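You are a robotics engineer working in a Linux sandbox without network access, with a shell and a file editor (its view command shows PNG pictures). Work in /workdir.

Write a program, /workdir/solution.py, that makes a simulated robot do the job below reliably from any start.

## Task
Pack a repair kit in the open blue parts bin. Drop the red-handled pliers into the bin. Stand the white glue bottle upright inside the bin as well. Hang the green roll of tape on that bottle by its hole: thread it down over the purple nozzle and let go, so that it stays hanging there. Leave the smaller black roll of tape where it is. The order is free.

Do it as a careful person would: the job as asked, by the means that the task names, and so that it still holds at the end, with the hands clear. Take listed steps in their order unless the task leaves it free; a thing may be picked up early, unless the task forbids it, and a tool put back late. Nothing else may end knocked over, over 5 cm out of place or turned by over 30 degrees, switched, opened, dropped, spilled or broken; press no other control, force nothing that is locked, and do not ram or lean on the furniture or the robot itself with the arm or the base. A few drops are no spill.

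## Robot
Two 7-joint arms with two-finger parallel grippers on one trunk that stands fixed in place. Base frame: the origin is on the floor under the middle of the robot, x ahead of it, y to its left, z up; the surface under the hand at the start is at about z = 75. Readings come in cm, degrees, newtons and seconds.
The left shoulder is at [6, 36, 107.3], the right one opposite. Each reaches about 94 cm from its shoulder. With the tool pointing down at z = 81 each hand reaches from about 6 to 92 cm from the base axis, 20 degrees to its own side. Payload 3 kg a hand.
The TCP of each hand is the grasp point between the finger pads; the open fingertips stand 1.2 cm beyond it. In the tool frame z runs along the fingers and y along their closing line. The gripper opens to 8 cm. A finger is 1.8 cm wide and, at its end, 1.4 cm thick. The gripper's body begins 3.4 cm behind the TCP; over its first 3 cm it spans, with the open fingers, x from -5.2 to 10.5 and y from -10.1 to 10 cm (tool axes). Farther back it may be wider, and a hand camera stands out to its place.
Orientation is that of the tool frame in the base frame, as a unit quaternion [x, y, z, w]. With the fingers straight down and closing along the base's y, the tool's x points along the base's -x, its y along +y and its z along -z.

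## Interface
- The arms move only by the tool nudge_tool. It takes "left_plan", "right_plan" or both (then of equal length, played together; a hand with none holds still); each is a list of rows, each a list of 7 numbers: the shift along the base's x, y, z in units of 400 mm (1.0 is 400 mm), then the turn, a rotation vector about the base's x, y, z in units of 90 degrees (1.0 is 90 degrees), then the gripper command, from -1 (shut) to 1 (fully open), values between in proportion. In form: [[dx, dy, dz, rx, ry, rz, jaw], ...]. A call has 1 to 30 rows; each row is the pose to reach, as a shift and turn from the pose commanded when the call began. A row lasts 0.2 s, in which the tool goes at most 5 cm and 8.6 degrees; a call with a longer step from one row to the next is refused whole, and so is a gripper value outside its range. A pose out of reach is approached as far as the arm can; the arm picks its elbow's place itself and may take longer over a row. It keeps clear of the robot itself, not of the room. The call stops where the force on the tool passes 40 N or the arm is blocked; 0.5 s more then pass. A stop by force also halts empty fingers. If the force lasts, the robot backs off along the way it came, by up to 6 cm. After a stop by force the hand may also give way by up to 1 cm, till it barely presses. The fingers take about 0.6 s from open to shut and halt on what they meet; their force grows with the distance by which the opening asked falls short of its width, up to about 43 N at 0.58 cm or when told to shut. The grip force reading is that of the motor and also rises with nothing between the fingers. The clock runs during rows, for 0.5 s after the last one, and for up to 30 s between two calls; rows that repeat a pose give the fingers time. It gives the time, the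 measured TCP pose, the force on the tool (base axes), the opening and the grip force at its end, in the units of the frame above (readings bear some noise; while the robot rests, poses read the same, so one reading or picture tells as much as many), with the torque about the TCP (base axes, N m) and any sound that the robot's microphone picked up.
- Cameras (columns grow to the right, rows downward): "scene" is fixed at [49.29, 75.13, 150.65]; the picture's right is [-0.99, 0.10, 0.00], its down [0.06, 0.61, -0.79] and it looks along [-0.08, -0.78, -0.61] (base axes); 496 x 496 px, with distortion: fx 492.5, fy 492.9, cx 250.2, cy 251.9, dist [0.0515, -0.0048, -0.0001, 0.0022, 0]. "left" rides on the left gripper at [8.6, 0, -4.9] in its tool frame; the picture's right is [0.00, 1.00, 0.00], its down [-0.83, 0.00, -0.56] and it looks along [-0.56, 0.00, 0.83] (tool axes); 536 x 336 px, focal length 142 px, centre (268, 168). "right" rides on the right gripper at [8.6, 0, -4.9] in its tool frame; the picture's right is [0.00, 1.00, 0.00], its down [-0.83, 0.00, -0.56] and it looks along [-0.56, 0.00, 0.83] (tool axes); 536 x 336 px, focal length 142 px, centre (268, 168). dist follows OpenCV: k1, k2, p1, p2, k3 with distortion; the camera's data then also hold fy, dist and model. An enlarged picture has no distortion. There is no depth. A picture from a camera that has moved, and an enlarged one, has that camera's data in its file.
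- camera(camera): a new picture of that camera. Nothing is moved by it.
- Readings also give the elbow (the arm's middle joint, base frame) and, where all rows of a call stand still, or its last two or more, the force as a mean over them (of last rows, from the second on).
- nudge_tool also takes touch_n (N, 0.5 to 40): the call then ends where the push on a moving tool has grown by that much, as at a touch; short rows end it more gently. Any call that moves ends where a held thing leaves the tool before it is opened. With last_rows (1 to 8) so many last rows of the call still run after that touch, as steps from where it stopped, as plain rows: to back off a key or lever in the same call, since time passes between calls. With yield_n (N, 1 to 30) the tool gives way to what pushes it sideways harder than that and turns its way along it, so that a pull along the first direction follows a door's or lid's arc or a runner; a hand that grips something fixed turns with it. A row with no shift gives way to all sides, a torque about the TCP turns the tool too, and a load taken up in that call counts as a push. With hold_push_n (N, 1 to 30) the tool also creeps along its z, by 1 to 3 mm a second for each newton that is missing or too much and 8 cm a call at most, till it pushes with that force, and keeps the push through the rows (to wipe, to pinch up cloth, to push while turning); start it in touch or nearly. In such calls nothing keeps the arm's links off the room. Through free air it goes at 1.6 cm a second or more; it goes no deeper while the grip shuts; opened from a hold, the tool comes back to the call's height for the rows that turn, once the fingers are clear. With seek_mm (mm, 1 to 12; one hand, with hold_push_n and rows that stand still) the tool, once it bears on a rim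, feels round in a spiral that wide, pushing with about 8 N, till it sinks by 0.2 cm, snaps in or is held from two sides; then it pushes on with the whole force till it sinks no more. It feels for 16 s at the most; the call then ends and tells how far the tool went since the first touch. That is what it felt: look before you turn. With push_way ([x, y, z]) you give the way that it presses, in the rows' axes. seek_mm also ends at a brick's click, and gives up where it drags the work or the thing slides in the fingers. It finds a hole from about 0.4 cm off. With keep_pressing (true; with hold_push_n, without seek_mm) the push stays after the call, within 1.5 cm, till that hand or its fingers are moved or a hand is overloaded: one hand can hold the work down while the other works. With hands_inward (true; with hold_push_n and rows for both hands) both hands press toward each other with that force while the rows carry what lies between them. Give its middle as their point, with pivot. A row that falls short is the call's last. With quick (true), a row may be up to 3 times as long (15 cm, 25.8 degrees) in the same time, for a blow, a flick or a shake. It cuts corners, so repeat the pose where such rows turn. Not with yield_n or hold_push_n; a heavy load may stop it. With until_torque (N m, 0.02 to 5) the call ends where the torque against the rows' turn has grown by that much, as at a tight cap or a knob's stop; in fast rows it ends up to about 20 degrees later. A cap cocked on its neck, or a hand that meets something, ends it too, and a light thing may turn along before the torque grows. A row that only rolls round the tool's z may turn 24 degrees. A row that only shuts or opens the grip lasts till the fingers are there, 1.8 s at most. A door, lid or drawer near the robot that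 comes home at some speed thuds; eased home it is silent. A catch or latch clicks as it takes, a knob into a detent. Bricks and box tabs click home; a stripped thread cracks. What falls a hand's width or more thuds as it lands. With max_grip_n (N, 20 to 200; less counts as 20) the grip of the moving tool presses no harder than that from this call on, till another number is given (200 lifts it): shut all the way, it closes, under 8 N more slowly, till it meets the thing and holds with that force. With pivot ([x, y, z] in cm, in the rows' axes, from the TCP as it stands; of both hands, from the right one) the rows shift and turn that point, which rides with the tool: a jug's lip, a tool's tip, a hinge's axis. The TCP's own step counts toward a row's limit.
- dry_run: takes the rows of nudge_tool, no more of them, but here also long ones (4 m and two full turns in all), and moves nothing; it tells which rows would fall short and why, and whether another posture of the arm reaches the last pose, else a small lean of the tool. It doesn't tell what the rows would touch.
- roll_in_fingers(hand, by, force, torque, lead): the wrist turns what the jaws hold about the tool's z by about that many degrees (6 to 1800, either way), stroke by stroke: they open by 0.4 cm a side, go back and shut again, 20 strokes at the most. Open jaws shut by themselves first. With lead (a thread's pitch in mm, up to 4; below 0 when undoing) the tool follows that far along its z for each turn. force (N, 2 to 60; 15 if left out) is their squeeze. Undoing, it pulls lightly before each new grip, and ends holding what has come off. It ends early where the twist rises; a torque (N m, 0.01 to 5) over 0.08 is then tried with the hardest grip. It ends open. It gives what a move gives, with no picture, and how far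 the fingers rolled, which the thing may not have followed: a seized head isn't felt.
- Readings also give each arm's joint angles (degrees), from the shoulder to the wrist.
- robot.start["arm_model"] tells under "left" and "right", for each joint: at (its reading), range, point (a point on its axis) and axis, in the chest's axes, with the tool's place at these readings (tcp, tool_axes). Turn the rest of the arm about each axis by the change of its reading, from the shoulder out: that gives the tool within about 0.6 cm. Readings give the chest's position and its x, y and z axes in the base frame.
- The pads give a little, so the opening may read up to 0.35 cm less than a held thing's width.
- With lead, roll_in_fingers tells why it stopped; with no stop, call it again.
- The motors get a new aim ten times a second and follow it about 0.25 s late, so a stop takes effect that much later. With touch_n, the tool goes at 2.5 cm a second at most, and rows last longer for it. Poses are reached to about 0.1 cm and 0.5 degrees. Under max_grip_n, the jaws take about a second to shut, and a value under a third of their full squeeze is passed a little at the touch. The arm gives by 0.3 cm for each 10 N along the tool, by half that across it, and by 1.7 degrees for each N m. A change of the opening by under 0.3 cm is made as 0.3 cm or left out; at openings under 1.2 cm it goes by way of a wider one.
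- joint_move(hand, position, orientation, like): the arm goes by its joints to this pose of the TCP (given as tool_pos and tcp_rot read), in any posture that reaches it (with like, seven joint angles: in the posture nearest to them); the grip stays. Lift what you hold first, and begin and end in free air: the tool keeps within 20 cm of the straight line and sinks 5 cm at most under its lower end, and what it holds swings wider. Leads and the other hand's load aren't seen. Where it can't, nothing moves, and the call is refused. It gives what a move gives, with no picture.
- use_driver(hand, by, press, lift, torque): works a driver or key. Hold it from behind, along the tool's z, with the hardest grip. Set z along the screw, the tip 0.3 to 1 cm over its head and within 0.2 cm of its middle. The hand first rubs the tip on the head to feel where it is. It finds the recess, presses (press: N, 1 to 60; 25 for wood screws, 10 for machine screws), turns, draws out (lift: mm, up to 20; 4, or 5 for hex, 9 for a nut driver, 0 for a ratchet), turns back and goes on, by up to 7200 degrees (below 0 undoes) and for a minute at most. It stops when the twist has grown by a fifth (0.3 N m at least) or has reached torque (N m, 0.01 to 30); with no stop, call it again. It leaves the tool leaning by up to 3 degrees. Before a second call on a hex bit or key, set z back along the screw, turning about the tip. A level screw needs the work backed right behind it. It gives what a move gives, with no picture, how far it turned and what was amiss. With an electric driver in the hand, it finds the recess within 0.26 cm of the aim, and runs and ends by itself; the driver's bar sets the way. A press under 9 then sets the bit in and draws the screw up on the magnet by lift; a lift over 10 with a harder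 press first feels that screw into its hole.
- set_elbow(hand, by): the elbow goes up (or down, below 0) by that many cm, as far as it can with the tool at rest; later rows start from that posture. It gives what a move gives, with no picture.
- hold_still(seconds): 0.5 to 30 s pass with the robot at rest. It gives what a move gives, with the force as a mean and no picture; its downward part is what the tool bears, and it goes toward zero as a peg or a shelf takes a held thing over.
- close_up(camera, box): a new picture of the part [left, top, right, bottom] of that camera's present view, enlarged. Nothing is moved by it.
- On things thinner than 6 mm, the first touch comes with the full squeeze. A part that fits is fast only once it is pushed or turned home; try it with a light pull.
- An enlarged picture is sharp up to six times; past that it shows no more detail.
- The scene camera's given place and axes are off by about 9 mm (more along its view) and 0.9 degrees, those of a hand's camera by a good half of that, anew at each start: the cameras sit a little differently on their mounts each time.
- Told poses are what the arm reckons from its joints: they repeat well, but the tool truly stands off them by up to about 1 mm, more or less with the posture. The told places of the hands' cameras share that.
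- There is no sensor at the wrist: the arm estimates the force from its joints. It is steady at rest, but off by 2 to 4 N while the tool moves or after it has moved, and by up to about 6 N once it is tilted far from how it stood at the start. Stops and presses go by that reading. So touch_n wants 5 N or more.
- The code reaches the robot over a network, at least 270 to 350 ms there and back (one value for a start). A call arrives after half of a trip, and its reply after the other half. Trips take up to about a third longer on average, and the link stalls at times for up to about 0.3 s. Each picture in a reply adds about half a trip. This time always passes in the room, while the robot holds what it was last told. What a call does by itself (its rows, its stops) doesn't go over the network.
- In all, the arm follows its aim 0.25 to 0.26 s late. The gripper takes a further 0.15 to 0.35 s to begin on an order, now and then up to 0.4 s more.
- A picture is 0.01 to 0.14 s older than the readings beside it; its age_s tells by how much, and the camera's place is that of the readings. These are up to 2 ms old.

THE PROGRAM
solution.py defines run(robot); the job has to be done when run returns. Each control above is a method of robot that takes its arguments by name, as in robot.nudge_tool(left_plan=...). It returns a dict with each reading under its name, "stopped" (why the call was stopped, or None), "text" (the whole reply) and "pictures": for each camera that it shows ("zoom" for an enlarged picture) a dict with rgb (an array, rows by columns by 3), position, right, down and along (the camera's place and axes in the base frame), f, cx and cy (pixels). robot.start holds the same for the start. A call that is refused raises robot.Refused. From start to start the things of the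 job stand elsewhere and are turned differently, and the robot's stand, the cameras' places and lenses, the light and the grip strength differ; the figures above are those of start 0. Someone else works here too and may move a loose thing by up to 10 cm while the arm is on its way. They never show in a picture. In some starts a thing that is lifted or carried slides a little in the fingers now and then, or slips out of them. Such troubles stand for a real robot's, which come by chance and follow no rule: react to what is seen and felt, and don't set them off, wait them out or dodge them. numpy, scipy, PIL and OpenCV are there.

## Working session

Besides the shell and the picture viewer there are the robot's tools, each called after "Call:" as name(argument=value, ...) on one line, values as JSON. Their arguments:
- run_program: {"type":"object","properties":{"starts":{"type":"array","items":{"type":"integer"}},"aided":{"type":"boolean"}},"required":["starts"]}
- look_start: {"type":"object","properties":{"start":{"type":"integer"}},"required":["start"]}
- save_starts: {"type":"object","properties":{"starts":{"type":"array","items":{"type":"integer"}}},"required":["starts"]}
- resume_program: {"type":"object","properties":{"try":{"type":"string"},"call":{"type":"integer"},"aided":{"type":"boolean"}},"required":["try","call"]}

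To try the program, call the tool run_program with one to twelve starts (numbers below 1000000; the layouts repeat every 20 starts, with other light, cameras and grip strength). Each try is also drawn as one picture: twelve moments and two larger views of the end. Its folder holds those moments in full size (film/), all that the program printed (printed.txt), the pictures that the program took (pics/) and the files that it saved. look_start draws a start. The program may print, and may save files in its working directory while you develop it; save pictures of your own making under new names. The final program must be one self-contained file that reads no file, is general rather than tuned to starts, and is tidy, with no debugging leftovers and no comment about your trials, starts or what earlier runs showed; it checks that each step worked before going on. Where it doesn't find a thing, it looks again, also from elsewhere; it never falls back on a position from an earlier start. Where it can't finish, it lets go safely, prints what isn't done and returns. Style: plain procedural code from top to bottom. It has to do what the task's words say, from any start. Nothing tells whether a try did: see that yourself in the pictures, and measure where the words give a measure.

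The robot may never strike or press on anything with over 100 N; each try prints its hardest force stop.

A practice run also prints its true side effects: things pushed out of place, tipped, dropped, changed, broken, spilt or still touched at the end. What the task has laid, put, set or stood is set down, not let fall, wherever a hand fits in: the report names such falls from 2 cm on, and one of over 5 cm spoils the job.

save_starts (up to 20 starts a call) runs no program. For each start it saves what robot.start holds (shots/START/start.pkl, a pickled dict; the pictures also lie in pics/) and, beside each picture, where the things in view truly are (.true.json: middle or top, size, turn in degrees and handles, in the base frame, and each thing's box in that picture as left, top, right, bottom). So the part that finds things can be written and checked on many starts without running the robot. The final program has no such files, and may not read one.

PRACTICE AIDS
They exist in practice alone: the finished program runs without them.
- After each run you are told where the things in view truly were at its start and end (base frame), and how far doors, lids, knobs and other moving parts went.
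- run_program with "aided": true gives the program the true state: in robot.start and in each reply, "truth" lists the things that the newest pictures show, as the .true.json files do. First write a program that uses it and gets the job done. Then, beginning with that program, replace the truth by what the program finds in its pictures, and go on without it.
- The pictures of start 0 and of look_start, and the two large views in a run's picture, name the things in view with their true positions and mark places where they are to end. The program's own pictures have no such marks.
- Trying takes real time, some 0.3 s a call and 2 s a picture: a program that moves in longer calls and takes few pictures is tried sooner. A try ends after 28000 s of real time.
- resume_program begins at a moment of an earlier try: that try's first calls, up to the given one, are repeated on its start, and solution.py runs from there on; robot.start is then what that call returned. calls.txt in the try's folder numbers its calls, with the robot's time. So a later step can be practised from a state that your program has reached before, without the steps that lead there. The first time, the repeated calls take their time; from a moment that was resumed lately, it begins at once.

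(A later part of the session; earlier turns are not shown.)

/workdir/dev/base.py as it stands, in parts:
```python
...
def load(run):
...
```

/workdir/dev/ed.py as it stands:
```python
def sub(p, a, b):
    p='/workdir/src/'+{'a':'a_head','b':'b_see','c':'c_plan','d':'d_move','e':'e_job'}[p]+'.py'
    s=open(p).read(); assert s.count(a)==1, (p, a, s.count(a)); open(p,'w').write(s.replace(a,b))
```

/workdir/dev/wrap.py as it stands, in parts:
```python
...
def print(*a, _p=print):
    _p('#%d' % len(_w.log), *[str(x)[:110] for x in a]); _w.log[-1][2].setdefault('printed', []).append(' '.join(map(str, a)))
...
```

```bash
cd /workdir && cat src/e_job.py; cat dev/mk.sh dev/hook_bottle.py dev/sh.py dev/pics.py; ls dev; ls
```

```text
# ---------------------------------------------------------------- taking things and putting them down

def come_near(robot, name, plan):
    """Plan a route to a thing and look at it again on the way; plan anew if it has moved.

    An empty hand stops just above its goal, one with a load a little short of it. Gives the route, corrected
    by the last look.
    """
    unmoved = False
    for _ in range(4):
        before = known[name]
        high, near, goal = first_reachable(robot, plan())
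        if holding():
            travel(robot, near + np.r_[9 * unit((hand_pose() - near)[:2]), 0, 0, 0, 0])
        else:
            travel(robot, high)
            known['way back'] = near, high
            go(robot, near, 2.5)
        if confirm(robot, name) or unmoved:
            shift = (known[name] @ np.linalg.inv(before) if name in ('pliers', 'bin')
                     else frame(known[name][:3, 3] - before[:3, 3]))
            return [np.r_[apply(shift, pose[:3]), pose[3] + heading(shift[:3, 0]), pose[4:]]
                    for pose in (high, near, goal)]
        back_off(robot)
        if not locate(robot, name):
            raise Setback('the %s cannot be seen' % name)
        unmoved = distance(name, known[name], before) < 0.6
    raise Setback('the %s does not stay in place' % name)


def bottle_yaw():
    """Which way the standing bottle's broad side runs: its body must hide the ground in all pictures."""
    yaws = np.arange(0, 180, 5)
    body = np.concatenate([circle(1, z, 16) * [3.3, 2.1, 1] for z in range(-12, -4)])
    bodies = np.array([apply(frame(known['bottle'][:3, 3], rotation([yaw, 0, 0])), body) for yaw in yaws])
    shown = sum((sample(picture, picture['wood'] | picture['blue'], bodies).sum(1) for picture in known['views']
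                 if match(picture, 'bottle', known['bottle'])[1] > 0.45), np.zeros(len(yaws)))
    return yaws[ndimage.gaussian_filter1d(shown, 2, mode='wrap').argmin()]


def grip_is_sound(name):
    return GRIPS[name][1] < now['right_gripper_width'] < GRIPS[name][2]


def pick_up(robot, name):
    """Find a thing, take it and lift it clear. A fallen bottle is put right first."""
    def plan():
        grips = pliers_grips() if name == 'pliers' else round_grips(name)
        return routes(*grips, obstacles(name), 6 if name == 'bottle' else 4, name)

    known['gap'] = GRIPS[name][0]
    if not locate(robot, name):
        raise Setback('the %s cannot be seen' % name)
    _, near, goal = come_near(robot, name, plan)
    known['failed'].append(goal)
    go(robot, near, 1.5)
    if go(robot, goal, 1, touch=8) and hand_pose()[2] > goal[2] + 0.4:
        raise Setback('the fingers met something beside the %s' % name)
    set_jaws(robot, 0)
    fallen = name == 'bottle' and tilt(known[name]) > 6
    if not grip_is_sound(name) and not (fallen and now['right_gripper_width'] > 4):
        set_jaws(robot, GRIPS[name][0])
        raise Setback('the fingers did not close on the %s' % name)
    known['failed'].pop()
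    if name == 'bottle' and not fallen:
        known[name][:3, :3] = rotation([bottle_yaw(), 0, 0])
    known['carried'], known['held'] = name, np.linalg.inv(hand_frame(hand_pose())) @ known[name]
    known['resting pose'], known['state'][name] = hand_pose(), 'taken'
    if fallen and grip_is_sound(name):
        tip_up_bottle(robot)
    back_off(robot)
    if fallen or not grip_is_sound(name):
        put_aside(robot)


def tip_up_bottle(robot):
    """Raise a fallen bottle about its foot, which stays on the table, till the grip on its cap can bear it."""
    start, axis = hand_pose(), known['bottle'][:3, 2]
    known['resting pose'] = upright_poses([0, 0, TABLE + CAP_HEIGHT], [0])[0]
    hinge = unit(np.cross(axis, [0, 0, 1]))
    foot = known['bottle'][:3, 3] - CAP_HEIGHT * axis + BOTTLE_HALF * np.cross(axis, hinge)
    rises = np.arange(0, max(tilt(known['bottle']) - 25, 1), 5)
    turns = Rotation.from_rotvec(np.outer(rises, hinge), degrees=True).as_matrix()
    arc = np.c_[foot + turns @ (start[:3] - foot), Rotation.from_matrix(turns @ rotation(start[3:])).as_euler('ZYX', True)]
    arc[:, 3] = start[3] + wrap(arc[:, 3] - start[3])
    free = np.minimum.accumulate(room(arc, 3, obstacles('bottle')) > 0)
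    if free.sum() > 2:
        go(robot, arc[free], 1.5)
        known['way back'] = None


def measure_in_hand(robot, name):
    """See how the bottle or the tape lies in the fingers."""
    hand = hand_frame(hand_pose())
    expected = hand @ known['held']
    picture = close_picture(robot, expected[:3, 3], 5)
    guesses = [frame([0, 0, -slide]) @ expected for slide in np.arange(0, 4.1, 0.2)]
    place = max(guesses, key=lambda guess: match(picture, name, guess)[1])
    if name == 'tape':
        place = fit([picture], name, place, True)
    if match(picture, name, place)[1] < 0.5:
        raise Setback('the %s is not seen in the fingers' % name)
    known['held'] = np.linalg.inv(hand) @ place


def upright_poses(target, yaws):
    """Hand poses that put the carried thing at a point with its axis upright, turned by these yaws."""
    pose = hand_pose()
    axis = hand_turn(pose) @ known['held'][:3, 2]
    upright = Rotation.align_vectors([[0, 0, 1]], [axis])[0].as_matrix() @ rotation(pose[3:])
    yaw, pitch, roll = Rotation.from_matrix(upright).as_euler('ZYX', degrees=True)
    poses = np.zeros((len(yaws), 6)) + [0, 0, 0, pose[3] + wrap(yaw - pose[3]), pitch, roll]
    poses[:, 3] += yaws
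    poses[:, :3] = target - hand_turn(poses) @ known['held'][:3, 3]
    return poses


def come_over(robot, goal, high):
    """Bring the load to a safe height straight above its goal."""
    travel(robot, goal)
    known['way back'] = np.r_[goal[:2], min(hand_pose()[2], high[2]), goal[3:]], high


def lower_onto(robot, goal):
    """Lower the load gently till it bears on something, or a little past its goal."""
    if not go(robot, goal + [0, 0, 1, 0, 0, 0], 2, touch=8):
        go(robot, goal - [0, 0, 0.7, 0, 0, 0], 0.3, touch=6)


def release(robot, state):
    name = known['carried']
    known[name] = hand_frame(hand_pose()) @ known['held']
    set_jaws(robot, GRIPS[name][0])
    known['carried'], known['state'][name] = None, state
    back_off(robot)


def put_aside(robot):
    """Set what the hand holds down on the nearest part of the table that is bare all round."""
    name, held = known['carried'], known['held']
    field = obstacles(name)
    bare = sum(sample(picture, picture['wood'], TABLE_CELLS) for picture in known['views']) >= 2
    free = np.minimum(ndimage.distance_transform_edt(bare), field[:, :, 0])
    costs = (tightness((free - 6) / 2) + np.linalg.norm(TABLE_CELLS - hand_pose()[:3], axis=2) / 4).ravel()
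    index, turn = grid(np.argsort(costs)[:400], range(-200, 201, 20)).T.astype(int)
    goals = known['resting pose'] + np.outer(turn, [0, 0, 0, 1, 0, 0])
    goals[:, :2] = (TABLE_CELLS.reshape(-1, 3)[index] - hand_turn(goals) @ held[:3, 3])[:, :2]
    under = goals[:, :3, None] + hand_turn(goals) @ load_balls(name, held)[:, :3].T - CELLS[0, 0, 0, :, None]
    space = ndimage.map_coordinates(free, [under[:, 0], under[:, 1]], order=1).min(1) - 3
    costs = costs[index] + tightness(space) + abs(turn) / 100
    high, _, goal = first_reachable(robot, routes(goals, costs, field, 6, name, held))
    come_over(robot, goal, high)
    lower_onto(robot, goal)
    release(robot, 'aside')


def free_hand(robot):
    """After a setback, get the hand empty and clear. As a last resort the load is set down where it is."""
    for _ in range(3):
        try:
            back_off(robot)
            if holding():
                put_aside(robot)
            return
        except Setback as setback:
            print('Setback: %s' % setback)
    try:
        if holding():
            lower_onto(robot, np.r_[hand_pose()[:2], TABLE + 2, hand_pose()[3:]])
    except Setback as setback:
        print('Setback: %s' % setback)
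    set_jaws(robot, 8 if holding() else known['gap'])


# ---------------------------------------------------------------- the three steps

def drop_pliers(robot):
    """Lower the pliers into one end of the bin as far as the hand can go, and let go."""
    def plan():
        yaw, pitch, z, end, side = grid(range(-180, 260, 8), range(-30, 31, 10), [10.6, 11.6, 13, 15], [-1, 1], [-1, 0, 1]).T
        goals = np.c_[0 * z, 0 * z, TABLE + z, yaw, pitch, 0 * z]
        outline = apply(known['held'], PLIERS_OUTLINE) @ hand_turn(goals).transpose(0, 2, 1) @ known['bin'][:3, :3]
        low, high = outline[..., :2].min(1), outline[..., :2].max(1)
        slack = BIN_INSIDE - np.maximum((high - low) / 2, [6.8, 0])
        offset = np.c_[end * (slack[:, 0] - 1.2), 0.8 * side]
        goals[:, :2] = apply(known['bin'], np.c_[offset - (high + low) / 2, 0 * end])[:, :2]
        far = np.linalg.norm(apply(known['bin'], np.c_[offset, 0 * end]) - SHOULDER, axis=1)
        handles_out = end * (outline[:, -1, 0] - outline[:, 0, 0]) > 0
        costs = (tightness(slack[:, 1] - abs(offset[:, 1])) + 2.5 * z + abs(pitch) / 20
                 + abs(yaw - hand_pose()[3]) / 300 - far / 8 - 1.5 * handles_out)
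        return routes(goals, costs, obstacles('pliers'), 9, 'pliers', known['held'])

    high, _, goal = come_near(robot, 'bin', plan)
    come_over(robot, goal, high)
    if go(robot, goal, 1.5, touch=8):
        go(robot, hand_pose() + [0, 0, 0.5, 0, 0, 0])
    release(robot, 'delivered')


def stand_bottle(robot):
    """Set the bottle down on the freest part of the bin's floor."""
    def plan():
        turn, along, across = grid(range(-200, 201, 10), np.arange(-7, 7.1, 0.5), np.arange(-3, 3.1, 0.5)).T
        spots = np.c_[along, across, np.full(len(turn), BIN_FLOOR - TABLE + CAP_HEIGHT)]
        goals = upright_poses(apply(known['bin'], spots), turn)
        ends = 1.3 * along_yaw(heading(hand_turn(goals) @ known['held'][:3, 0] @ known['bin'][:3, :3]))
        space = (BIN_INSIDE - abs(spots[:, :2]) - abs(ends)).min(1) - BOTTLE_HALF
        if len(known['clutter']):
            tree = cKDTree(known['clutter'])
            space = np.min([space] + [tree.query(spots[:, :2] + side * ends)[0] - 2.3 for side in (1, -1)], 0)
        costs = 3 * tightness(space) + abs(turn) / 150 + np.linalg.norm(goals[:, :3] - SHOULDER, axis=1) / 30
        if space.max() <= 0.1:
            raise Setback('the floor of the bin has no room for the bottle')
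        return routes(goals[space > 0.1], costs[space > 0.1], obstacles('bottle'), 14, 'bottle', known['held'])

    high, _, goal = come_near(robot, 'bin', plan)
    spot = apply(hand_frame(goal), known['held'][:3, 3])
    measure_in_hand(robot, 'bottle')
    goal[:3] = spot - hand_turn(goal) @ known['held'][:3, 3]
    come_over(robot, goal, high)
    lower_onto(robot, goal)
    measure_in_hand(robot, 'bottle')
    if apply(hand_frame(hand_pose()), known['held'][:3, 3])[2] > spot[2] + 0.5:
        known['failed'].append(goal)
        raise Setback('the bottle met something above the floor of the bin')
    release(robot, 'delivered')


def threaded(yaws):
    """Hand poses with the tape round the cap, as low as the nozzle's tip lets the palm come."""
    poses = upright_poses(known['bottle'][:3, 3] - [0, 0, 0.5], yaws)
    poses[:, 2] = np.maximum(poses[:, 2], known['bottle'][2, 3] + TIP - 3.05)
    return poses


def hang_tape(robot):
    """Thread the tape down over the nozzle and let go just above the bottle's shoulder."""
    def plan():
        if not bottle_stands():
            raise Setback('the bottle no longer stands in the bin')
        turn = np.arange(-200, 201, 10)
        goals = threaded(turn)
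        hides_cap = np.maximum(along_yaw(goals[:, 3]) @ unit((goals[0] - hand_pose())[:2]), 0)
        return routes(goals, abs(turn) / 150 + 3 * hides_cap, obstacles('bottle'), 6, 'tape', known['held'])

    high, _, _ = come_near(robot, 'bottle', plan)
    measure_in_hand(robot, 'tape')
    goal = threaded([0])[0]
    come_over(robot, goal, high)
    go(robot, goal + [0, 0, 2.6, 0, 0, 0], 1, touch=6)
    if go(robot, goal, 0.4, touch=6):
        measure_in_hand(robot, 'tape')
        if apply(hand_frame(hand_pose()), known['held'][:3, 3])[2] > known['bottle'][2, 3] + 0.9:
            raise Setback('the tape caught on the cap')
    release(robot, 'delivered')


# ---------------------------------------------------------------- checking the work

def pliers_in_bin(robot):
    """Note what lies on the bin's floor; tells whether the pliers' red handles are among it."""
    picture = close_picture(robot, known['bin'][:3, 3], 13)
    floor = grid(np.arange(-10.2, 10.3, 0.2), np.arange(-6.2, 6.3, 0.2), [1])
    spots = apply(known['bin'], floor)
    known['clutter'] = floor[sample(picture, cv2.erode(1 - picture['blue'], np.ones((2, 2))), spots) > 0, :2]
    return sample(picture, picture['red'], spots).sum() * 0.2 ** 2 > 1.0


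def bottle_stands():
    return in_bin(known['bottle'][:3, 3]) and tilt(known['bottle']) < 6


def tape_hangs():
    off = apply(np.linalg.inv(known['bottle']), known['tape'][:3, 3])
    return np.linalg.norm(off[:2]) < 1.2 and -2 < off[2] < 2.5


def inspect(robot):
    """Look into the bin; gives the things that are not yet as they should be."""
    known['gap'], known['carried'] = 8, None
    if not locate(robot, 'bin'):
        raise Setback('the bin cannot be seen')
    if pliers_in_bin(robot):
        known['state']['pliers'] = 'in the bin'
    done = {'pliers': known['state'].get('pliers') == 'in the bin',
            'bottle': known['state'].get('bottle') == 'delivered' and locate(robot, 'bottle') and bottle_stands()}
    done['tape'] = done['bottle'] and 'tape' in known['state'] and locate(robot, 'tape') and tape_hangs()
    return [name for name in STEPS if not done[name]]


# ---------------------------------------------------------------- the job

STEPS = {'pliers': (drop_pliers, 'the pliers are not in the bin'),
         'bottle': (stand_bottle, 'the bottle does not stand in the bin'),
         'tape': (hang_tape, 'the tape does not hang on the bottle')}


def deliver(robot, name):
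    """Bring the thing in the hand to its place; while it is still held, a second try is made."""
    try:
        STEPS[name][0](robot)
    except Setback as setback:
        if not holding():
            raise
        print('Setback: %s' % setback)
        back_off(robot)
        STEPS[name][0](robot)


def run(robot):
    now.update(robot.start)
    known.clear()
    known.update({'mount': np.eye(4), 'gap': 8, 'carried': None, 'way back': None,
                  'views': [], 'failed': [], 'clutter': [], 'state': {}})
    known['lens'] = prepare(robot.start['pictures']['right'])
    known['camera in hand'] = np.linalg.inv(hand_frame(hand_pose())) @ known['lens']['told']

    aside = (np.array(LEFT_REST) - now['left_tool_pos']) / 40
    now.update(robot.nudge_tool(left_plan=[[*(aside * k / 20), 0, 0, 0, 1] for k in range(1, 21)]))

    undone, tries = list(STEPS), dict.fromkeys(STEPS, 0)
    for _ in range(24):
        try:
            if 'bench' not in known:
                survey(robot)
            undone = inspect(robot)
            due = [name for name in undone if tries[name] < 7 and not (name == 'tape' and 'bottle' in undone)]
            if not due:
                break
            tries[due[0]] += 1
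            pick_up(robot, due[0])
            if holding():
                deliver(robot, due[0])
        except (Setback, robot.Refused) as setback:
            print('Setback: %s' % setback)
            free_hand(robot)
    for name in undone:
        print('Not done: ' + STEPS[name][1])
#!/bin/bash
cd /workdir; cat src/[a-z]_*.py > solution.py; [ "$1" = final ] || cat dev/wrap.py >> solution.py; python3 -m py_compile solution.py && wc -l solution.py

_stand = STEPS['bottle'][0]; _first = [True]; _pib = pliers_in_bin
def pliers_in_bin(robot):
    _pib(robot); return True
def _drop(robot):
    if not _first: return _stand(robot)
    _first.pop()
    rng = np.random.default_rng(int(known['bin'][0, 3] * 1000))
    p = hand_pose(); a = rng.uniform(0.1, 0.5)
    g = p.copy(); g[:2] = (1 - a) * p[:2] + a * known['bin'][:2, 3]; g[2] = rng.uniform(96, 104); g[3] += rng.uniform(-40, 40)
    travel(robot, g); go(robot, hand_pose() + [0, 0, 0, 0, rng.choice([-30, 30]), 0])
    set_jaws(robot, 8); known['gap'] = 8
    raise Setback('DEV DROP')
STEPS['bottle'] = (_drop, STEPS['bottle'][1]); del STEPS['tape']
_go = go
def go(robot, way, *a, **k):
    r = _go(robot, way, *a, **k)
    if holding() and not _first: close_picture(robot, hand_pose()[:3], 8)
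    return r
import sys,glob,pickle,numpy as np
from scipy.spatial.transform import Rotation as Rot
np.set_printoptions(precision=1,suppress=True,linewidth=170)
run=glob.glob(f'/workdir/runs/{sys.argv[1]}')[0]; a=int(sys.argv[2]) if len(sys.argv)>2 else 0; b=int(sys.argv[3]) if len(sys.argv)>3 else 9999
L=pickle.load(open(run+'/log.pkl','rb')); last={}; K={}
N={'pliers':'pliers','glue bottle':'bottle','insulating tape':'tape','parts bin':'bin'}
for i,(n,kw,r) in enumerate(L):
    s=''
    for k,v in (r.get('known') or {}).items():
        if k!='mount' and (k not in K or abs(K[k]-v).max()>1e-6): s+=' %s=%s'%(k,np.round(v[:3,3],2).tolist())+('t%.0f'%np.degrees(np.arccos(min(1,v[2,2]))) if k!='held' else '')
        K[k]=v
    if n=='nudge_tool':
        e=Rot.from_matrix(Rot.from_quat(r['right_tcp_rot']).as_matrix()@np.diag([-1,1,-1.])).as_euler('ZYX',degrees=True)
        s=' t%.0f %s %s w%.2f Fz%.0f'%(r['time_s'],np.array(r['right_tool_pos']),e.round().astype(int),r['right_gripper_width'],r['right_force'][2])+s
    if n=='dry_run' and 'right hand would fall short' in r: s+=' SHORT '+str(r['right hand would fall short'])[:120]
    if r.get('stopped'): s+=' STOP '+r['stopped'][-60:]
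    if 'heard' in r.get('text',''): s+=' '+[l for l in r['text'].split('\n') if 'heard' in l][0][:30]
    for t in r.get('truth') or []:
        if t['name'] in N and 'centre' in t:
            c=np.array(t['centre']+[t['tilt']/5])
            if t['name'] in last and np.linalg.norm(c-last[t['name']])>.3 and n!='nudge_tool': s+=' T:%s%s y%d t%d'%(N[t['name']],c[:3],t['yaw'],t['tilt'])
            if n!='nudge_tool': last[t['name']]=c
    if r.get('printed'): s+=' PRINT '+str(r['printed'])[:100]
    if a<=i<=b and s: print(i,n[:3],'/'.join(w[:6] for w in r.get('who',[])[:3]),s)
import sys; sys.path.insert(0,'/workdir/dev')
from u import *
import glob
run=glob.glob(f'/workdir/runs/{sys.argv[1]}')[0]; a,b=int(sys.argv[2]),int(sys.argv[3])
L=pickle.load(open(run+'/log.pkl','rb')); ims=[]
for i,(n,kw,r) in enumerate(L):
    if a<=i<=b:
        for c,p in (r.get('pictures') or {}).items():
            im=cv2.resize(np.ascontiguousarray(p['rgb'][:,:,::-1]),(536,336)); cv2.putText(im,f'{i}',(5,25),0,.9,(0,255,255),2); ims.append(im)
n=int(sys.argv[4]) if len(sys.argv)>4 else 4
cv2.imwrite('/tmp/a.png',tile(ims,n,(1500//n,940//n) if n>2 else None))
base.py
cal0.py
carve0.py
carve1.py
ed.py
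exp1.py
hook_bottle.py
kin0.py
kin1.py
kin2.py
kin3.py
lg.py
mk.sh
pics.py
sh.py
t1.py
t2.py
t3.py
t4.py
t5.py
t6.py
t7.py
t8.py
tr.py
tx.npy
u.py
wrap.py
__pycache__
dev
pics
runs
shots
show.py
solution.py
src
src_v1
start0
```

```bash
cd /workdir && python3 dev/sh.py 012_start4 30 215 | cut -c1-200; cat runs/012_start4/printed.txt | head -20; cat dev/wrap.py
```

```text
30 nud pick_u/go/go  t54 [44.  -3.3 89.5] [63  0  0] w8.00 Fz1
31 nud pick_u/set_ja  t56 [44.  -3.3 89.5] [63  0  0] w2.90 Fz0
32 nud pick_u/back_o/go  t58 [43.9 -3.5 95.5] [63  0  0] w2.90 Fz-3 bottle=[43.95, -3.34, 88.9]t0 held=[0.03, -0.0, 0.61]
33 nud delive/_drop/travel  t60 [ 43.3   1.7 102. ] [97  0  0] w2.90 Fz-2
34 clo delive/_drop/travel  T:bottle[43.3  1.6 96.2] y43 t0
35 nud delive/_drop/go  t63 [ 43.3   1.7 102. ] [97 30  0] w2.90 Fz-2
36 clo delive/_drop/go  T:bottle[43.7 -1.2 97. ] y40 t30
37 nud delive/_drop/set_ja  t66 [ 43.4   1.7 102. ] [97 30  0] w8.00 Fz-1 heard: thud PRINT ['Setback: DEV DROP']
38 nud inspec/locate/look_c  t68 [ 41.6  19.1 105. ] [97 15  0] w8.00 Fz-0
39 cam inspec/locate/look_c  T:bottle[38.5  4.7 77.1] y22 t90
40 nud inspec/locate/look_c  t71 [ 37.1  26.8 105. ] [127  15   0] w8.00 Fz0
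42 clo inspec/pliers/pliers  bin=[41.34, 21.1, 75.0]t0
43 nud pick_u/locate/look_c  t76 [ 45.1  -4.9 104.9] [127  15   0] w8.00 Fz0
46 nud pick_u/locate/look_c  t80 [ 32.   16.7 105.1] [127  15   0] w8.00 Fz-0
49 dry pick_u/come_n/first_  bottle=[36.46, 9.62, 77.1]t90
50 nud pick_u/come_n/travel  t84 [ 41.   -1.5 105. ] [112   6   0] w8.00 Fz2
51 nud pick_u/come_n/go  t87 [40.9 -0.9 83.1] [112   6   0] w8.00 Fz0
53 nud pick_u/come_n/back_o  t91 [ 40.9  -1.5 105. ] [113   6   0] w8.00 Fz0
54 nud pick_u/come_n/locate  t93 [ 37.2   7.8 104.9] [113  15   0] w8.00 Fz-0
57 nud pick_u/come_n/locate  t96 [ 33.5  16.8 105. ] [113  15   0] w8.00 Fz-0
60 dry pick_u/come_n/first_  bottle=[36.45, 9.62, 77.1]t90
61 nud pick_u/come_n/travel  t100 [ 40.9  -1.5 105.1] [112   6   0] w8.00 Fz1
62 nud pick_u/come_n/go  t103 [40.7 -0.9 83. ] [112   6   0] w8.00 Fz1
64 nud pick_u/go/go  t104 [40.8 -0.9 83.1] [112   6   0] w8.00 Fz-1
65 nud pick_u/go/go  t108 [41.  -1.5 77.1] [112   6   0] w8.00 Fz1
66 nud pick_u/set_ja  t110 [41.  -1.5 77.1] [112   6   0] w6.53 Fz1
67 nud pick_u/back_o/go  t112 [40.7 -0.9 83. ] [112   6   0] w6.53 Fz-2 held=[-11.92, -0.07, -1.22]
68 clo pick_u/back_o/go  T:bottle[38.3  5.2 83. ] y21 t91
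70 nud pick_u/put_as/come_o  t116 [ 49.4 -11.4  83. ] [73  6  0] w6.53 Fz-2
71 clo pick_u/put_as/come_o  T:bottle[51.4 -5.1 83.6] y-18 t85
72 nud pick_u/put_as/lower_  t120 [ 49.3 -11.4  78.2] [73  6  0] w6.53 Fz-3
73 clo pick_u/put_as/lower_  T:bottle[51.4 -5.2 78.8] y-18 t85
74 nud pick_u/put_as/lower_  t122 [ 49.3 -11.4  77.3] [73  6  0] w6.53 Fz-3 STOP ose now lies on the row's line, as far along as the tool got
75 clo pick_u/put_as/lower_  T:bottle[51.3 -5.2 77.8] y-18 t85
76 nud pick_u/put_as/releas  t124 [ 49.4 -11.4  77.3] [72  6  0] w8.00 Fz-1 bottle=[52.93, -0.02, 77.27]t90
77 nud pick_u/put_as/releas  t128 [ 49.2 -11.4 105. ] [73  6  0] w8.00 Fz-0
78 nud inspec/locate/look_c  t131 [ 40.8  19.3 105. ] [72 15  0] w8.00 Fz-0
79 cam inspec/locate/look_c  T:bottle[51.4 -5.2 77.1] y-19 t90
80 nud inspec/locate/look_c  t134 [ 37.6  27.1 105. ] [122  15   0] w8.00 Fz-0
82 clo inspec/pliers/pliers  bin=[41.38, 21.09, 75.0]t0
83 nud pick_u/locate/look_c  t139 [ 53.9  -1.6 105. ] [122  15   0] w8.00 Fz1
86 nud pick_u/locate/look_c  t142 [ 49.5   6.2 105. ] [122  15   0] w8.00 Fz0
89 dry pick_u/come_n/first_  bottle=[53.07, -0.17, 77.1]t90
90 nud pick_u/come_n/travel  t147 [ 50.5  -7.7 105. ] [71  6  0] w8.00 Fz-0
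91 nud pick_u/come_n/go  t150 [50.7 -7.2 83.1] [71  6  0] w8.00 Fz1
93 nud pick_u/come_n/back_o  t153 [ 50.5  -7.7 105. ] [71  6  0] w8.00 Fz-0
94 nud pick_u/come_n/locate  t155 [ 52.4  -2.  105. ] [71 15  0] w8.00 Fz0
97 nud pick_u/come_n/locate  t158 [ 55.5   7.1 105. ] [71 15  0] w8.00 Fz-1
100 dry pick_u/come_n/first_  bottle=[53.07, -0.17, 77.1]t90
101 nud pick_u/come_n/travel  t162 [ 50.5  -7.7 105.1] [71  6  0] w8.00 Fz1
102 nud pick_u/come_n/go  t165 [50.8 -7.1 83. ] [71  6  0] w8.00 Fz0
104 nud pick_u/go/go  t167 [50.7 -7.2 83.1] [71  6  0] w8.00 Fz0
105 nud pick_u/go/go  t170 [50.5 -7.7 77.1] [71  6  0] w8.00 Fz-0
106 nud pick_u/set_ja  t172 [50.5 -7.7 77.2] [71  6  0] w6.47 Fz2
107 nud pick_u/back_o/go  t174 [50.7 -7.1 83.1] [71  6  0] w6.47 Fz-4 held=[-7.95, -0.02, -0.75]
108 clo pick_u/back_o/go  T:bottle[51.6 -4.6 82.9] y-19 t90
110 nud pick_u/put_as/come_o  t177 [ 46.4 -10.6  83. ] [71  6  0] w6.46 Fz-2
111 clo pick_u/put_as/come_o  T:bottle[47.3 -8.1 82.4] y-19 t95
112 nud pick_u/put_as/lower_  t181 [ 46.5 -10.6  78.1] [71  6  0] w6.46 Fz-3
113 clo pick_u/put_as/lower_  T:bottle[47.3 -8.1 77.6] y-19 t95
114 nud pick_u/put_as/lower_  t183 [ 46.4 -10.5  77.7] [71  6  0] w6.46 Fz-3 STOP ose now lies on the row's line, as far along as the tool got
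115 clo pick_u/put_as/lower_  T:bottle[47.3 -8.1 77.2] y-19 t95
116 nud pick_u/put_as/releas  t185 [ 46.4 -10.5  77.7] [71  6  0] w7.96 Fz-0 bottle=[48.99, -2.98, 77.63]t90
117 nud pick_u/put_as/releas  t189 [ 46.4 -10.5 105. ] [71  6  0] w7.96 Fz-0
118 nud inspec/locate/look_c  t192 [ 40.8  19.3 105. ] [71 15  0] w7.96 Fz0
119 cam inspec/locate/look_c  T:bottle[47.  -8.1 77.1] y-18 t90
120 nud inspec/locate/look_c  t195 [ 36.7  26.4 105. ] [131  15   0] w7.96 Fz0
122 clo inspec/pliers/pliers  bin=[41.38, 21.09, 75.0]t0
123 nud pick_u/locate/look_c  t200 [ 50.2  -4.4 105. ] [131  15   0] w7.96 Fz-0
126 nud pick_u/locate/look_c  t202 [ 44.    2.7 105. ] [131  15   0] w7.96 Fz0
129 dry pick_u/come_n/first_  bottle=[48.62, -2.97, 77.63]t90
130 nud pick_u/come_n/travel  t207 [ 48.8  -2.5 105.1] [71 18  0] w7.96 Fz-1
131 nud pick_u/come_n/go  t210 [49.4 -0.6 83.3] [72 18  0] w7.96 Fz-1
133 nud pick_u/go/go  t212 [49.3 -0.9 83.3] [72 18  0] w7.96 Fz-0 bottle=[48.57, -3.27, 77.63]t90
134 nud pick_u/go/go  t216 [48.8 -2.8 77.6] [72 18  0] w7.96 Fz-0
135 nud pick_u/set_ja  t218 [48.8 -2.8 77.7] [72 18  0] w2.90 Fz-0
136 nud pick_u/tip_up/go  t222 [47.  -8.2 87.3] [ 72 -27   0] w2.90 Fz-2 held=[0.49, 0.09, 0.18]
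137 clo pick_u/tip_up/go  T:bottle[ 45.9 -11.4  82.7] y-20 t43
139 nud pick_u/put_as/come_o  t228 [46.1 -6.  95. ] [113 -72  -1] w2.90 Fz-3
140 clo pick_u/put_as/come_o  T:bottle[45.8 -5.2 89.3] y20 t2
141 nud pick_u/put_as/lower_  t231 [46.1 -5.9 90.4] [113 -72  -1] w2.90 Fz-2
142 clo pick_u/put_as/lower_  T:bottle[45.8 -5.2 84.8] y20 t2
143 nud pick_u/put_as/lower_  t234 [46.1 -6.  89.4] [113 -72  -1] w2.90 Fz-0 STOP ose now lies on the row's line, as far along as the tool got
144 clo pick_u/put_as/lower_  T:bottle[45.8 -5.2 83.8] y20 t3
145 nud pick_u/put_as/releas  t237 [46.1 -6.  89.4] [113 -72  -1] w8.00 Fz0 bottle=[45.98, -6.0, 88.88]t0
146 nud pick_u/put_as/releas  t239 [ 46.1  -6.  105. ] [113 -72  -1] w8.00 Fz0
147 nud inspec/locate/look_c  t243 [ 42.1  19.2 105. ] [113  15   0] w8.00 Fz-0
148 cam inspec/locate/look_c  T:bottle[45.6 -4.9 83.7] y20 t0
149 nud inspec/locate/look_c  t245 [ 37.5  27.1 105. ] [123  15   0] w8.00 Fz-1
151 clo inspec/pliers/pliers  bin=[41.4, 21.15, 75.0]t0
152 nud pick_u/locate/look_c  t250 [ 47.1  -7.6 105. ] [123  15   0] w8.00 Fz-1
155 nud pick_u/locate/look_c  t253 [ 41.2   2.  105. ] [123  15   0] w8.00 Fz-1
158 dry pick_u/come_n/first_  bottle=[45.56, -4.8, 88.9]t0
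159 nud pick_u/come_n/travel  t259 [ 45.6  -4.8 105. ] [57  0  0] w8.00 Fz-0
160 nud pick_u/come_n/go  t261 [45.5 -4.8 95.5] [57  0  0] w8.00 Fz0
162 nud pick_u/go/go  t263 [45.7 -4.8 95.5] [57  0  0] w8.00 Fz0 bottle=[45.66, -4.8, 88.9]t0
163 nud pick_u/go/go  t266 [45.6 -4.8 89.5] [57  0  0] w8.00 Fz-0
164 nud pick_u/set_ja  t269 [45.6 -4.8 89.6] [57  0  0] w2.90 Fz-0
165 nud pick_u/back_o/go  t270 [45.6 -4.8 95.1] [57  0  0] w1.90 Fz0 bottle=[45.66, -4.8, 88.9]t0 held=[0.0, -0.03, 0.66] STOP ng left the tool; the commanded pose is now the measured one
166 nud pick_u/back_o/go  t272 [45.6 -4.8 95. ] [57  0  0] w0.00 Fz0 PRINT ['Setback: the bottle slipped in the fingers']
167 nud free_h/back_o/go  t274 [ 45.5  -4.9 105. ] [57  0  0] w0.00 Fz-0
168 nud inspec/locate/look_c  t276 [ 40.4  19.6 105.1] [57 15  0] w7.94 Fz0
170 nud inspec/locate/look_c  t280 [ 37.   26.6 105. ] [127  15   0] w7.94 Fz-0
172 clo inspec/pliers/pliers  bin=[41.39, 21.08, 75.0]t0
173 nud pick_u/locate/look_c  t285 [ 46.8  -6.3 105. ] [127  15   0] w7.94 Fz-0
176 nud pick_u/locate/look_c  t288 [ 41.2   1.  105. ] [127  15   0] w7.94 Fz-0
179 dry pick_u/come_n/first_  bottle=[45.57, -4.74, 88.9]t0
180 nud pick_u/come_n/travel  t293 [ 45.6  -4.8 105. ] [60  0  0] w7.94 Fz-0
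181 nud pick_u/come_n/go  t295 [45.6 -4.7 95.5] [60  0  0] w7.94 Fz0
183 nud pick_u/go/go  t297 [45.6 -4.8 95.5] [60  0  0] w7.94 Fz0 bottle=[45.64, -4.77, 88.9]t0
184 nud pick_u/go/go  t301 [45.7 -4.8 89.5] [60  0  0] w7.94 Fz0
185 nud pick_u/set_ja  t303 [45.6 -4.8 89.5] [60  0  0] w2.89 Fz-0
186 nud pick_u/back_o/go  t305 [45.6 -4.7 95.1] [60  0  0] w0.00 Fz-0 bottle=[45.64, -4.77, 88.9]t0 held=[0.01, -0.01, 0.56] STOP ng left the tool; the commanded pose is now the measured one
187 nud pick_u/back_o/go  t306 [45.6 -4.7 95. ] [60  0  0] w0.00 Fz-0 PRINT ['Setback: the bottle slipped in the fingers']
188 nud free_h/back_o/go  t308 [ 45.6  -4.7 105. ] [60  0  0] w0.00 Fz-0
189 nud inspec/locate/look_c  t311 [ 40.4  19.5 105. ] [60 15  0] w7.97 Fz-1
190 cam inspec/locate/look_c  T:bottle[45.4 -4.5 83.7] y15 t0
191 nud inspec/locate/look_c  t315 [ 36.7  26.3 105. ] [131  15   0] w7.97 Fz-0
193 clo inspec/pliers/pliers  bin=[41.4, 21.08, 75.0]t0
194 nud pick_u/locate/look_c  t319 [ 46.9  -6.2 105. ] [130  15   0] w7.97 Fz1
197 nud pick_u/locate/look_c  t322 [ 40.1   1.8 105. ] [130  15   0] w7.97 Fz0
200 dry pick_u/come_n/first_  bottle=[45.33, -4.41, 88.9]t0
201 nud pick_u/come_n/travel  t327 [ 45.4  -4.4 105. ] [64  0  0] w7.97 Fz-0
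202 nud pick_u/come_n/go  t329 [45.3 -4.4 95.5] [63  0  0] w7.97 Fz0
204 nud pick_u/go/go  t331 [45.4 -4.5 95.5] [63  0  0] w7.97 Fz0 bottle=[45.42, -4.45, 88.9]t0
205 nud pick_u/go/go  t335 [45.4 -4.5 89.5] [63  0  0] w7.97 Fz0
206 nud pick_u/set_ja  t337 [45.4 -4.5 89.6] [64  0  0] w2.89 Fz0
207 nud pick_u/back_o/go  t339 [45.4 -4.4 95. ] [64  0  0] w0.00 Fz-0 bottle=[45.42, -4.45, 88.9]t0 held=[-0.05, 0.03, 0.66] STOP ng left the tool; the commanded pose is now the measured one
208 nud pick_u/back_o/go  t340 [45.4 -4.4 95. ] [64  0  0] w0.00 Fz0 PRINT ['Setback: the bottle slipped in the fingers']
209 nud free_h/back_o/go  t342 [ 45.3  -4.5 105. ] [64  0  0] w0.00 Fz-2
210 nud inspec/locate/look_c  t345 [ 40.6  19.4 105. ] [63 15 -1] w8.00 Fz-0
212 nud inspec/locate/look_c  t348 [ 37.5  26.9 105. ] [123  15   0] w8.00 Fz0
214 clo inspec/pliers/pliers  bin=[41.39, 21.08, 75.0]t0 PRINT ['Not done: the bottle does not stand in the bin']
#38 Setback: DEV DROP
#167 Setback: the bottle slipped in the fingers
#188 Setback: the bottle slipped in the fingers
#209 Setback: the bottle slipped in the fingers
#215 Not done: the bottle does not stand in the bin


# ---- development wrapper ----
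import pickle as _pickle, sys as _sys
_run = run
class _Log:
    def __init__(self, robot):
        self.r = robot; self.start = robot.start; self.Refused = robot.Refused; self.log = [('start', {}, robot.start)]
    def __getattr__(self, name):
        def call(**kw):
            f = _sys._getframe(1); who = []
            while f and f.f_code.co_name != 'run': who.append(f.f_code.co_name); f = f.f_back
            r = getattr(self.r, name)(**kw)
            self.log.append((name, kw, dict(r, who=[w for w in who[::-1] if w[0] != '<'], known={k: np.array(known[k]) for k in ('bin', 'bottle', 'tape', 'pliers', 'held', 'mount') if k in known})))
            return r
        return call
def print(*a, _p=print):
    _p('#%d' % len(_w.log), *[str(x)[:110] for x in a]); _w.log[-1][2].setdefault('printed', []).append(' '.join(map(str, a)))
def run(robot):
    global _w
    _w = _Log(robot)
    try:
        _run(_w)
    finally:
        _pickle.dump(_w.log, open('log.pkl', 'wb'))
```

```bash
cd /workdir && python3 - <<'E'
import pickle,glob
L=pickle.load(open('runs/012_start4/log.pkl','rb'))
for i in (31,32,33,164,165,185,186,206,207):
    n,kw,r=L[i]; print(i,r['time_s'],r['right_gripper_width'],r['right_gripper_force'],r['right_force'],len(kw['right_plan']),[round(x[2]*40,1) for x in kw['right_plan']], r['stopped'])
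print(L[165][2]['text'])
E
ls runs; for r in runs/009_*; do echo $r; cat $r/printed.txt | head -12; done
```

```text
31 56.0 2.9 41.4 [0.9, -0.9, 0.5] 3 [0, 0, 0] None
32 58.0 2.9 40.8 [0.4, 1.1, -3.0] 5 [0.7, 2.0, 4.0, 5.3, 6.0] None
33 60.5 2.9 41.1 [0.8, 1.1, -2.4] 8 [-0.4, -0.5, 0.8, 2.2, 3.6, 5.0, 6.0, 6.4] None
164 268.6 2.9 40.8 [0.0, 0.4, -0.3] 3 [0, 0, 0] None
165 270.3 1.9 0.0 [-0.1, 0.0, 0.2] 5 [0.7, 2.0, 4.0, 5.3, 5.9] stopped in row 5 (right hand): the held thing left the tool; the commanded pose is now the measured one
185 303.1 2.89 40.5 [-0.7, -0.1, -0.4] 3 [0, 0, 0] None
186 304.8 0.0 28.1 [0.2, 0.0, -0.1] 5 [0.7, 2.0, 4.0, 5.4, 6.0] stopped in row 5 (right hand): the held thing left the tool; the commanded pose is now the measured one
206 336.8 2.89 41.4 [0.0, -0.2, 0.1] 3 [0, 0, 0] None
207 338.6 0.0 27.7 [0.2, 0.1, -0.5] 5 [0.7, 2.0, 4.0, 5.3, 5.9] stopped in row 5 (right hand): the held thing left the tool; the commanded pose is now the measured one
time_s: 270.3
left_tool_pos: [29.98, 62.0, 117.99]
left_tcp_rot: [-0.001, 1.0, -0.001, 0.0]
left_force: [-1.3, 1.0, -1.9]
left_wrist_torque: [-0.1, -0.17, -0.17]
left_gripper_width: 8.0
left_gripper_force: 0.1
left_joint angles: [-11.1, -43.0, -26.7, 136.9, -17.9, 83.3, -29.0]
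left_elbow: [-10.61, 36.51, 135.4]
right_tool_pos: [45.63, -4.79, 95.06]
right_tcp_rot: [-0.479, 0.878, -0.003, 0.002]
right_force: [-0.1, 0.0, 0.2]
right_wrist_torque: [-0.03, -0.1, 0.11]
right_gripper_width: 1.9
right_gripper_force: 0.0
right_joint angles: [24.9, 2.5, 13.4, 135.2, -1.4, 42.2, -17.8]
right_elbow: [13.71, -30.29, 138.52]
right joints allow a turn about the tool's z of: [130.0, -190.0]
chest position: [0.01, -0.01, 107.3]
chest axes: [[1.0, 0.0, 0.0], [0.0, 1.0, 0.0], [0.0, 0.0, 1.0]]
stopped in row 5 (right hand): the held thing left the tool; the commanded pose is now the measured one
002_start0
003_start0
004_start0
005_start0
005_start1
005_start2
005_start3
005_start4
005_start5
005_start6
005_start7
005_start8
005_start9
006_start0
007_start0
007_start1
008_start2
008_start3
008_start4
008_start5
008_start6
008_start7
008_start8
008_start9
009_start2
009_start3
009_start5
009_start7
010_start0
010_start4
011_start0
012_start0
012_start4
runs/009_start2
#96 Setback: the tape slipped in the fingers
runs/009_start3
#132 Setback: there is no free way to it
runs/009_start5
#34 Setback: the pliers slipped in the fingers
#84 Setback: the bottle slipped in the fingers
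#148 Setback: the tape slipped in the fingers
#214 Setback: there is no free way to it
#231 Setback: there is no free way to it
#248 Setback: there is no free way to it
#265 Setback: there is no free way to it
#282 Setback: there is no free way to it
#293 Not done: the bottle does not stand in the bin
#293 Not done: the tape does not hang on the bottle
runs/009_start7
```

```bash
cd /workdir && python3 - <<'E'
exec(open('dev/ed.py').read())
sub('e',"for _ in range(24):","for _ in range(40):")
sub('e',"tries[name] < 7","tries[name] < 12")
E
dev/mk.sh
```

```text
1131 solution.py
```

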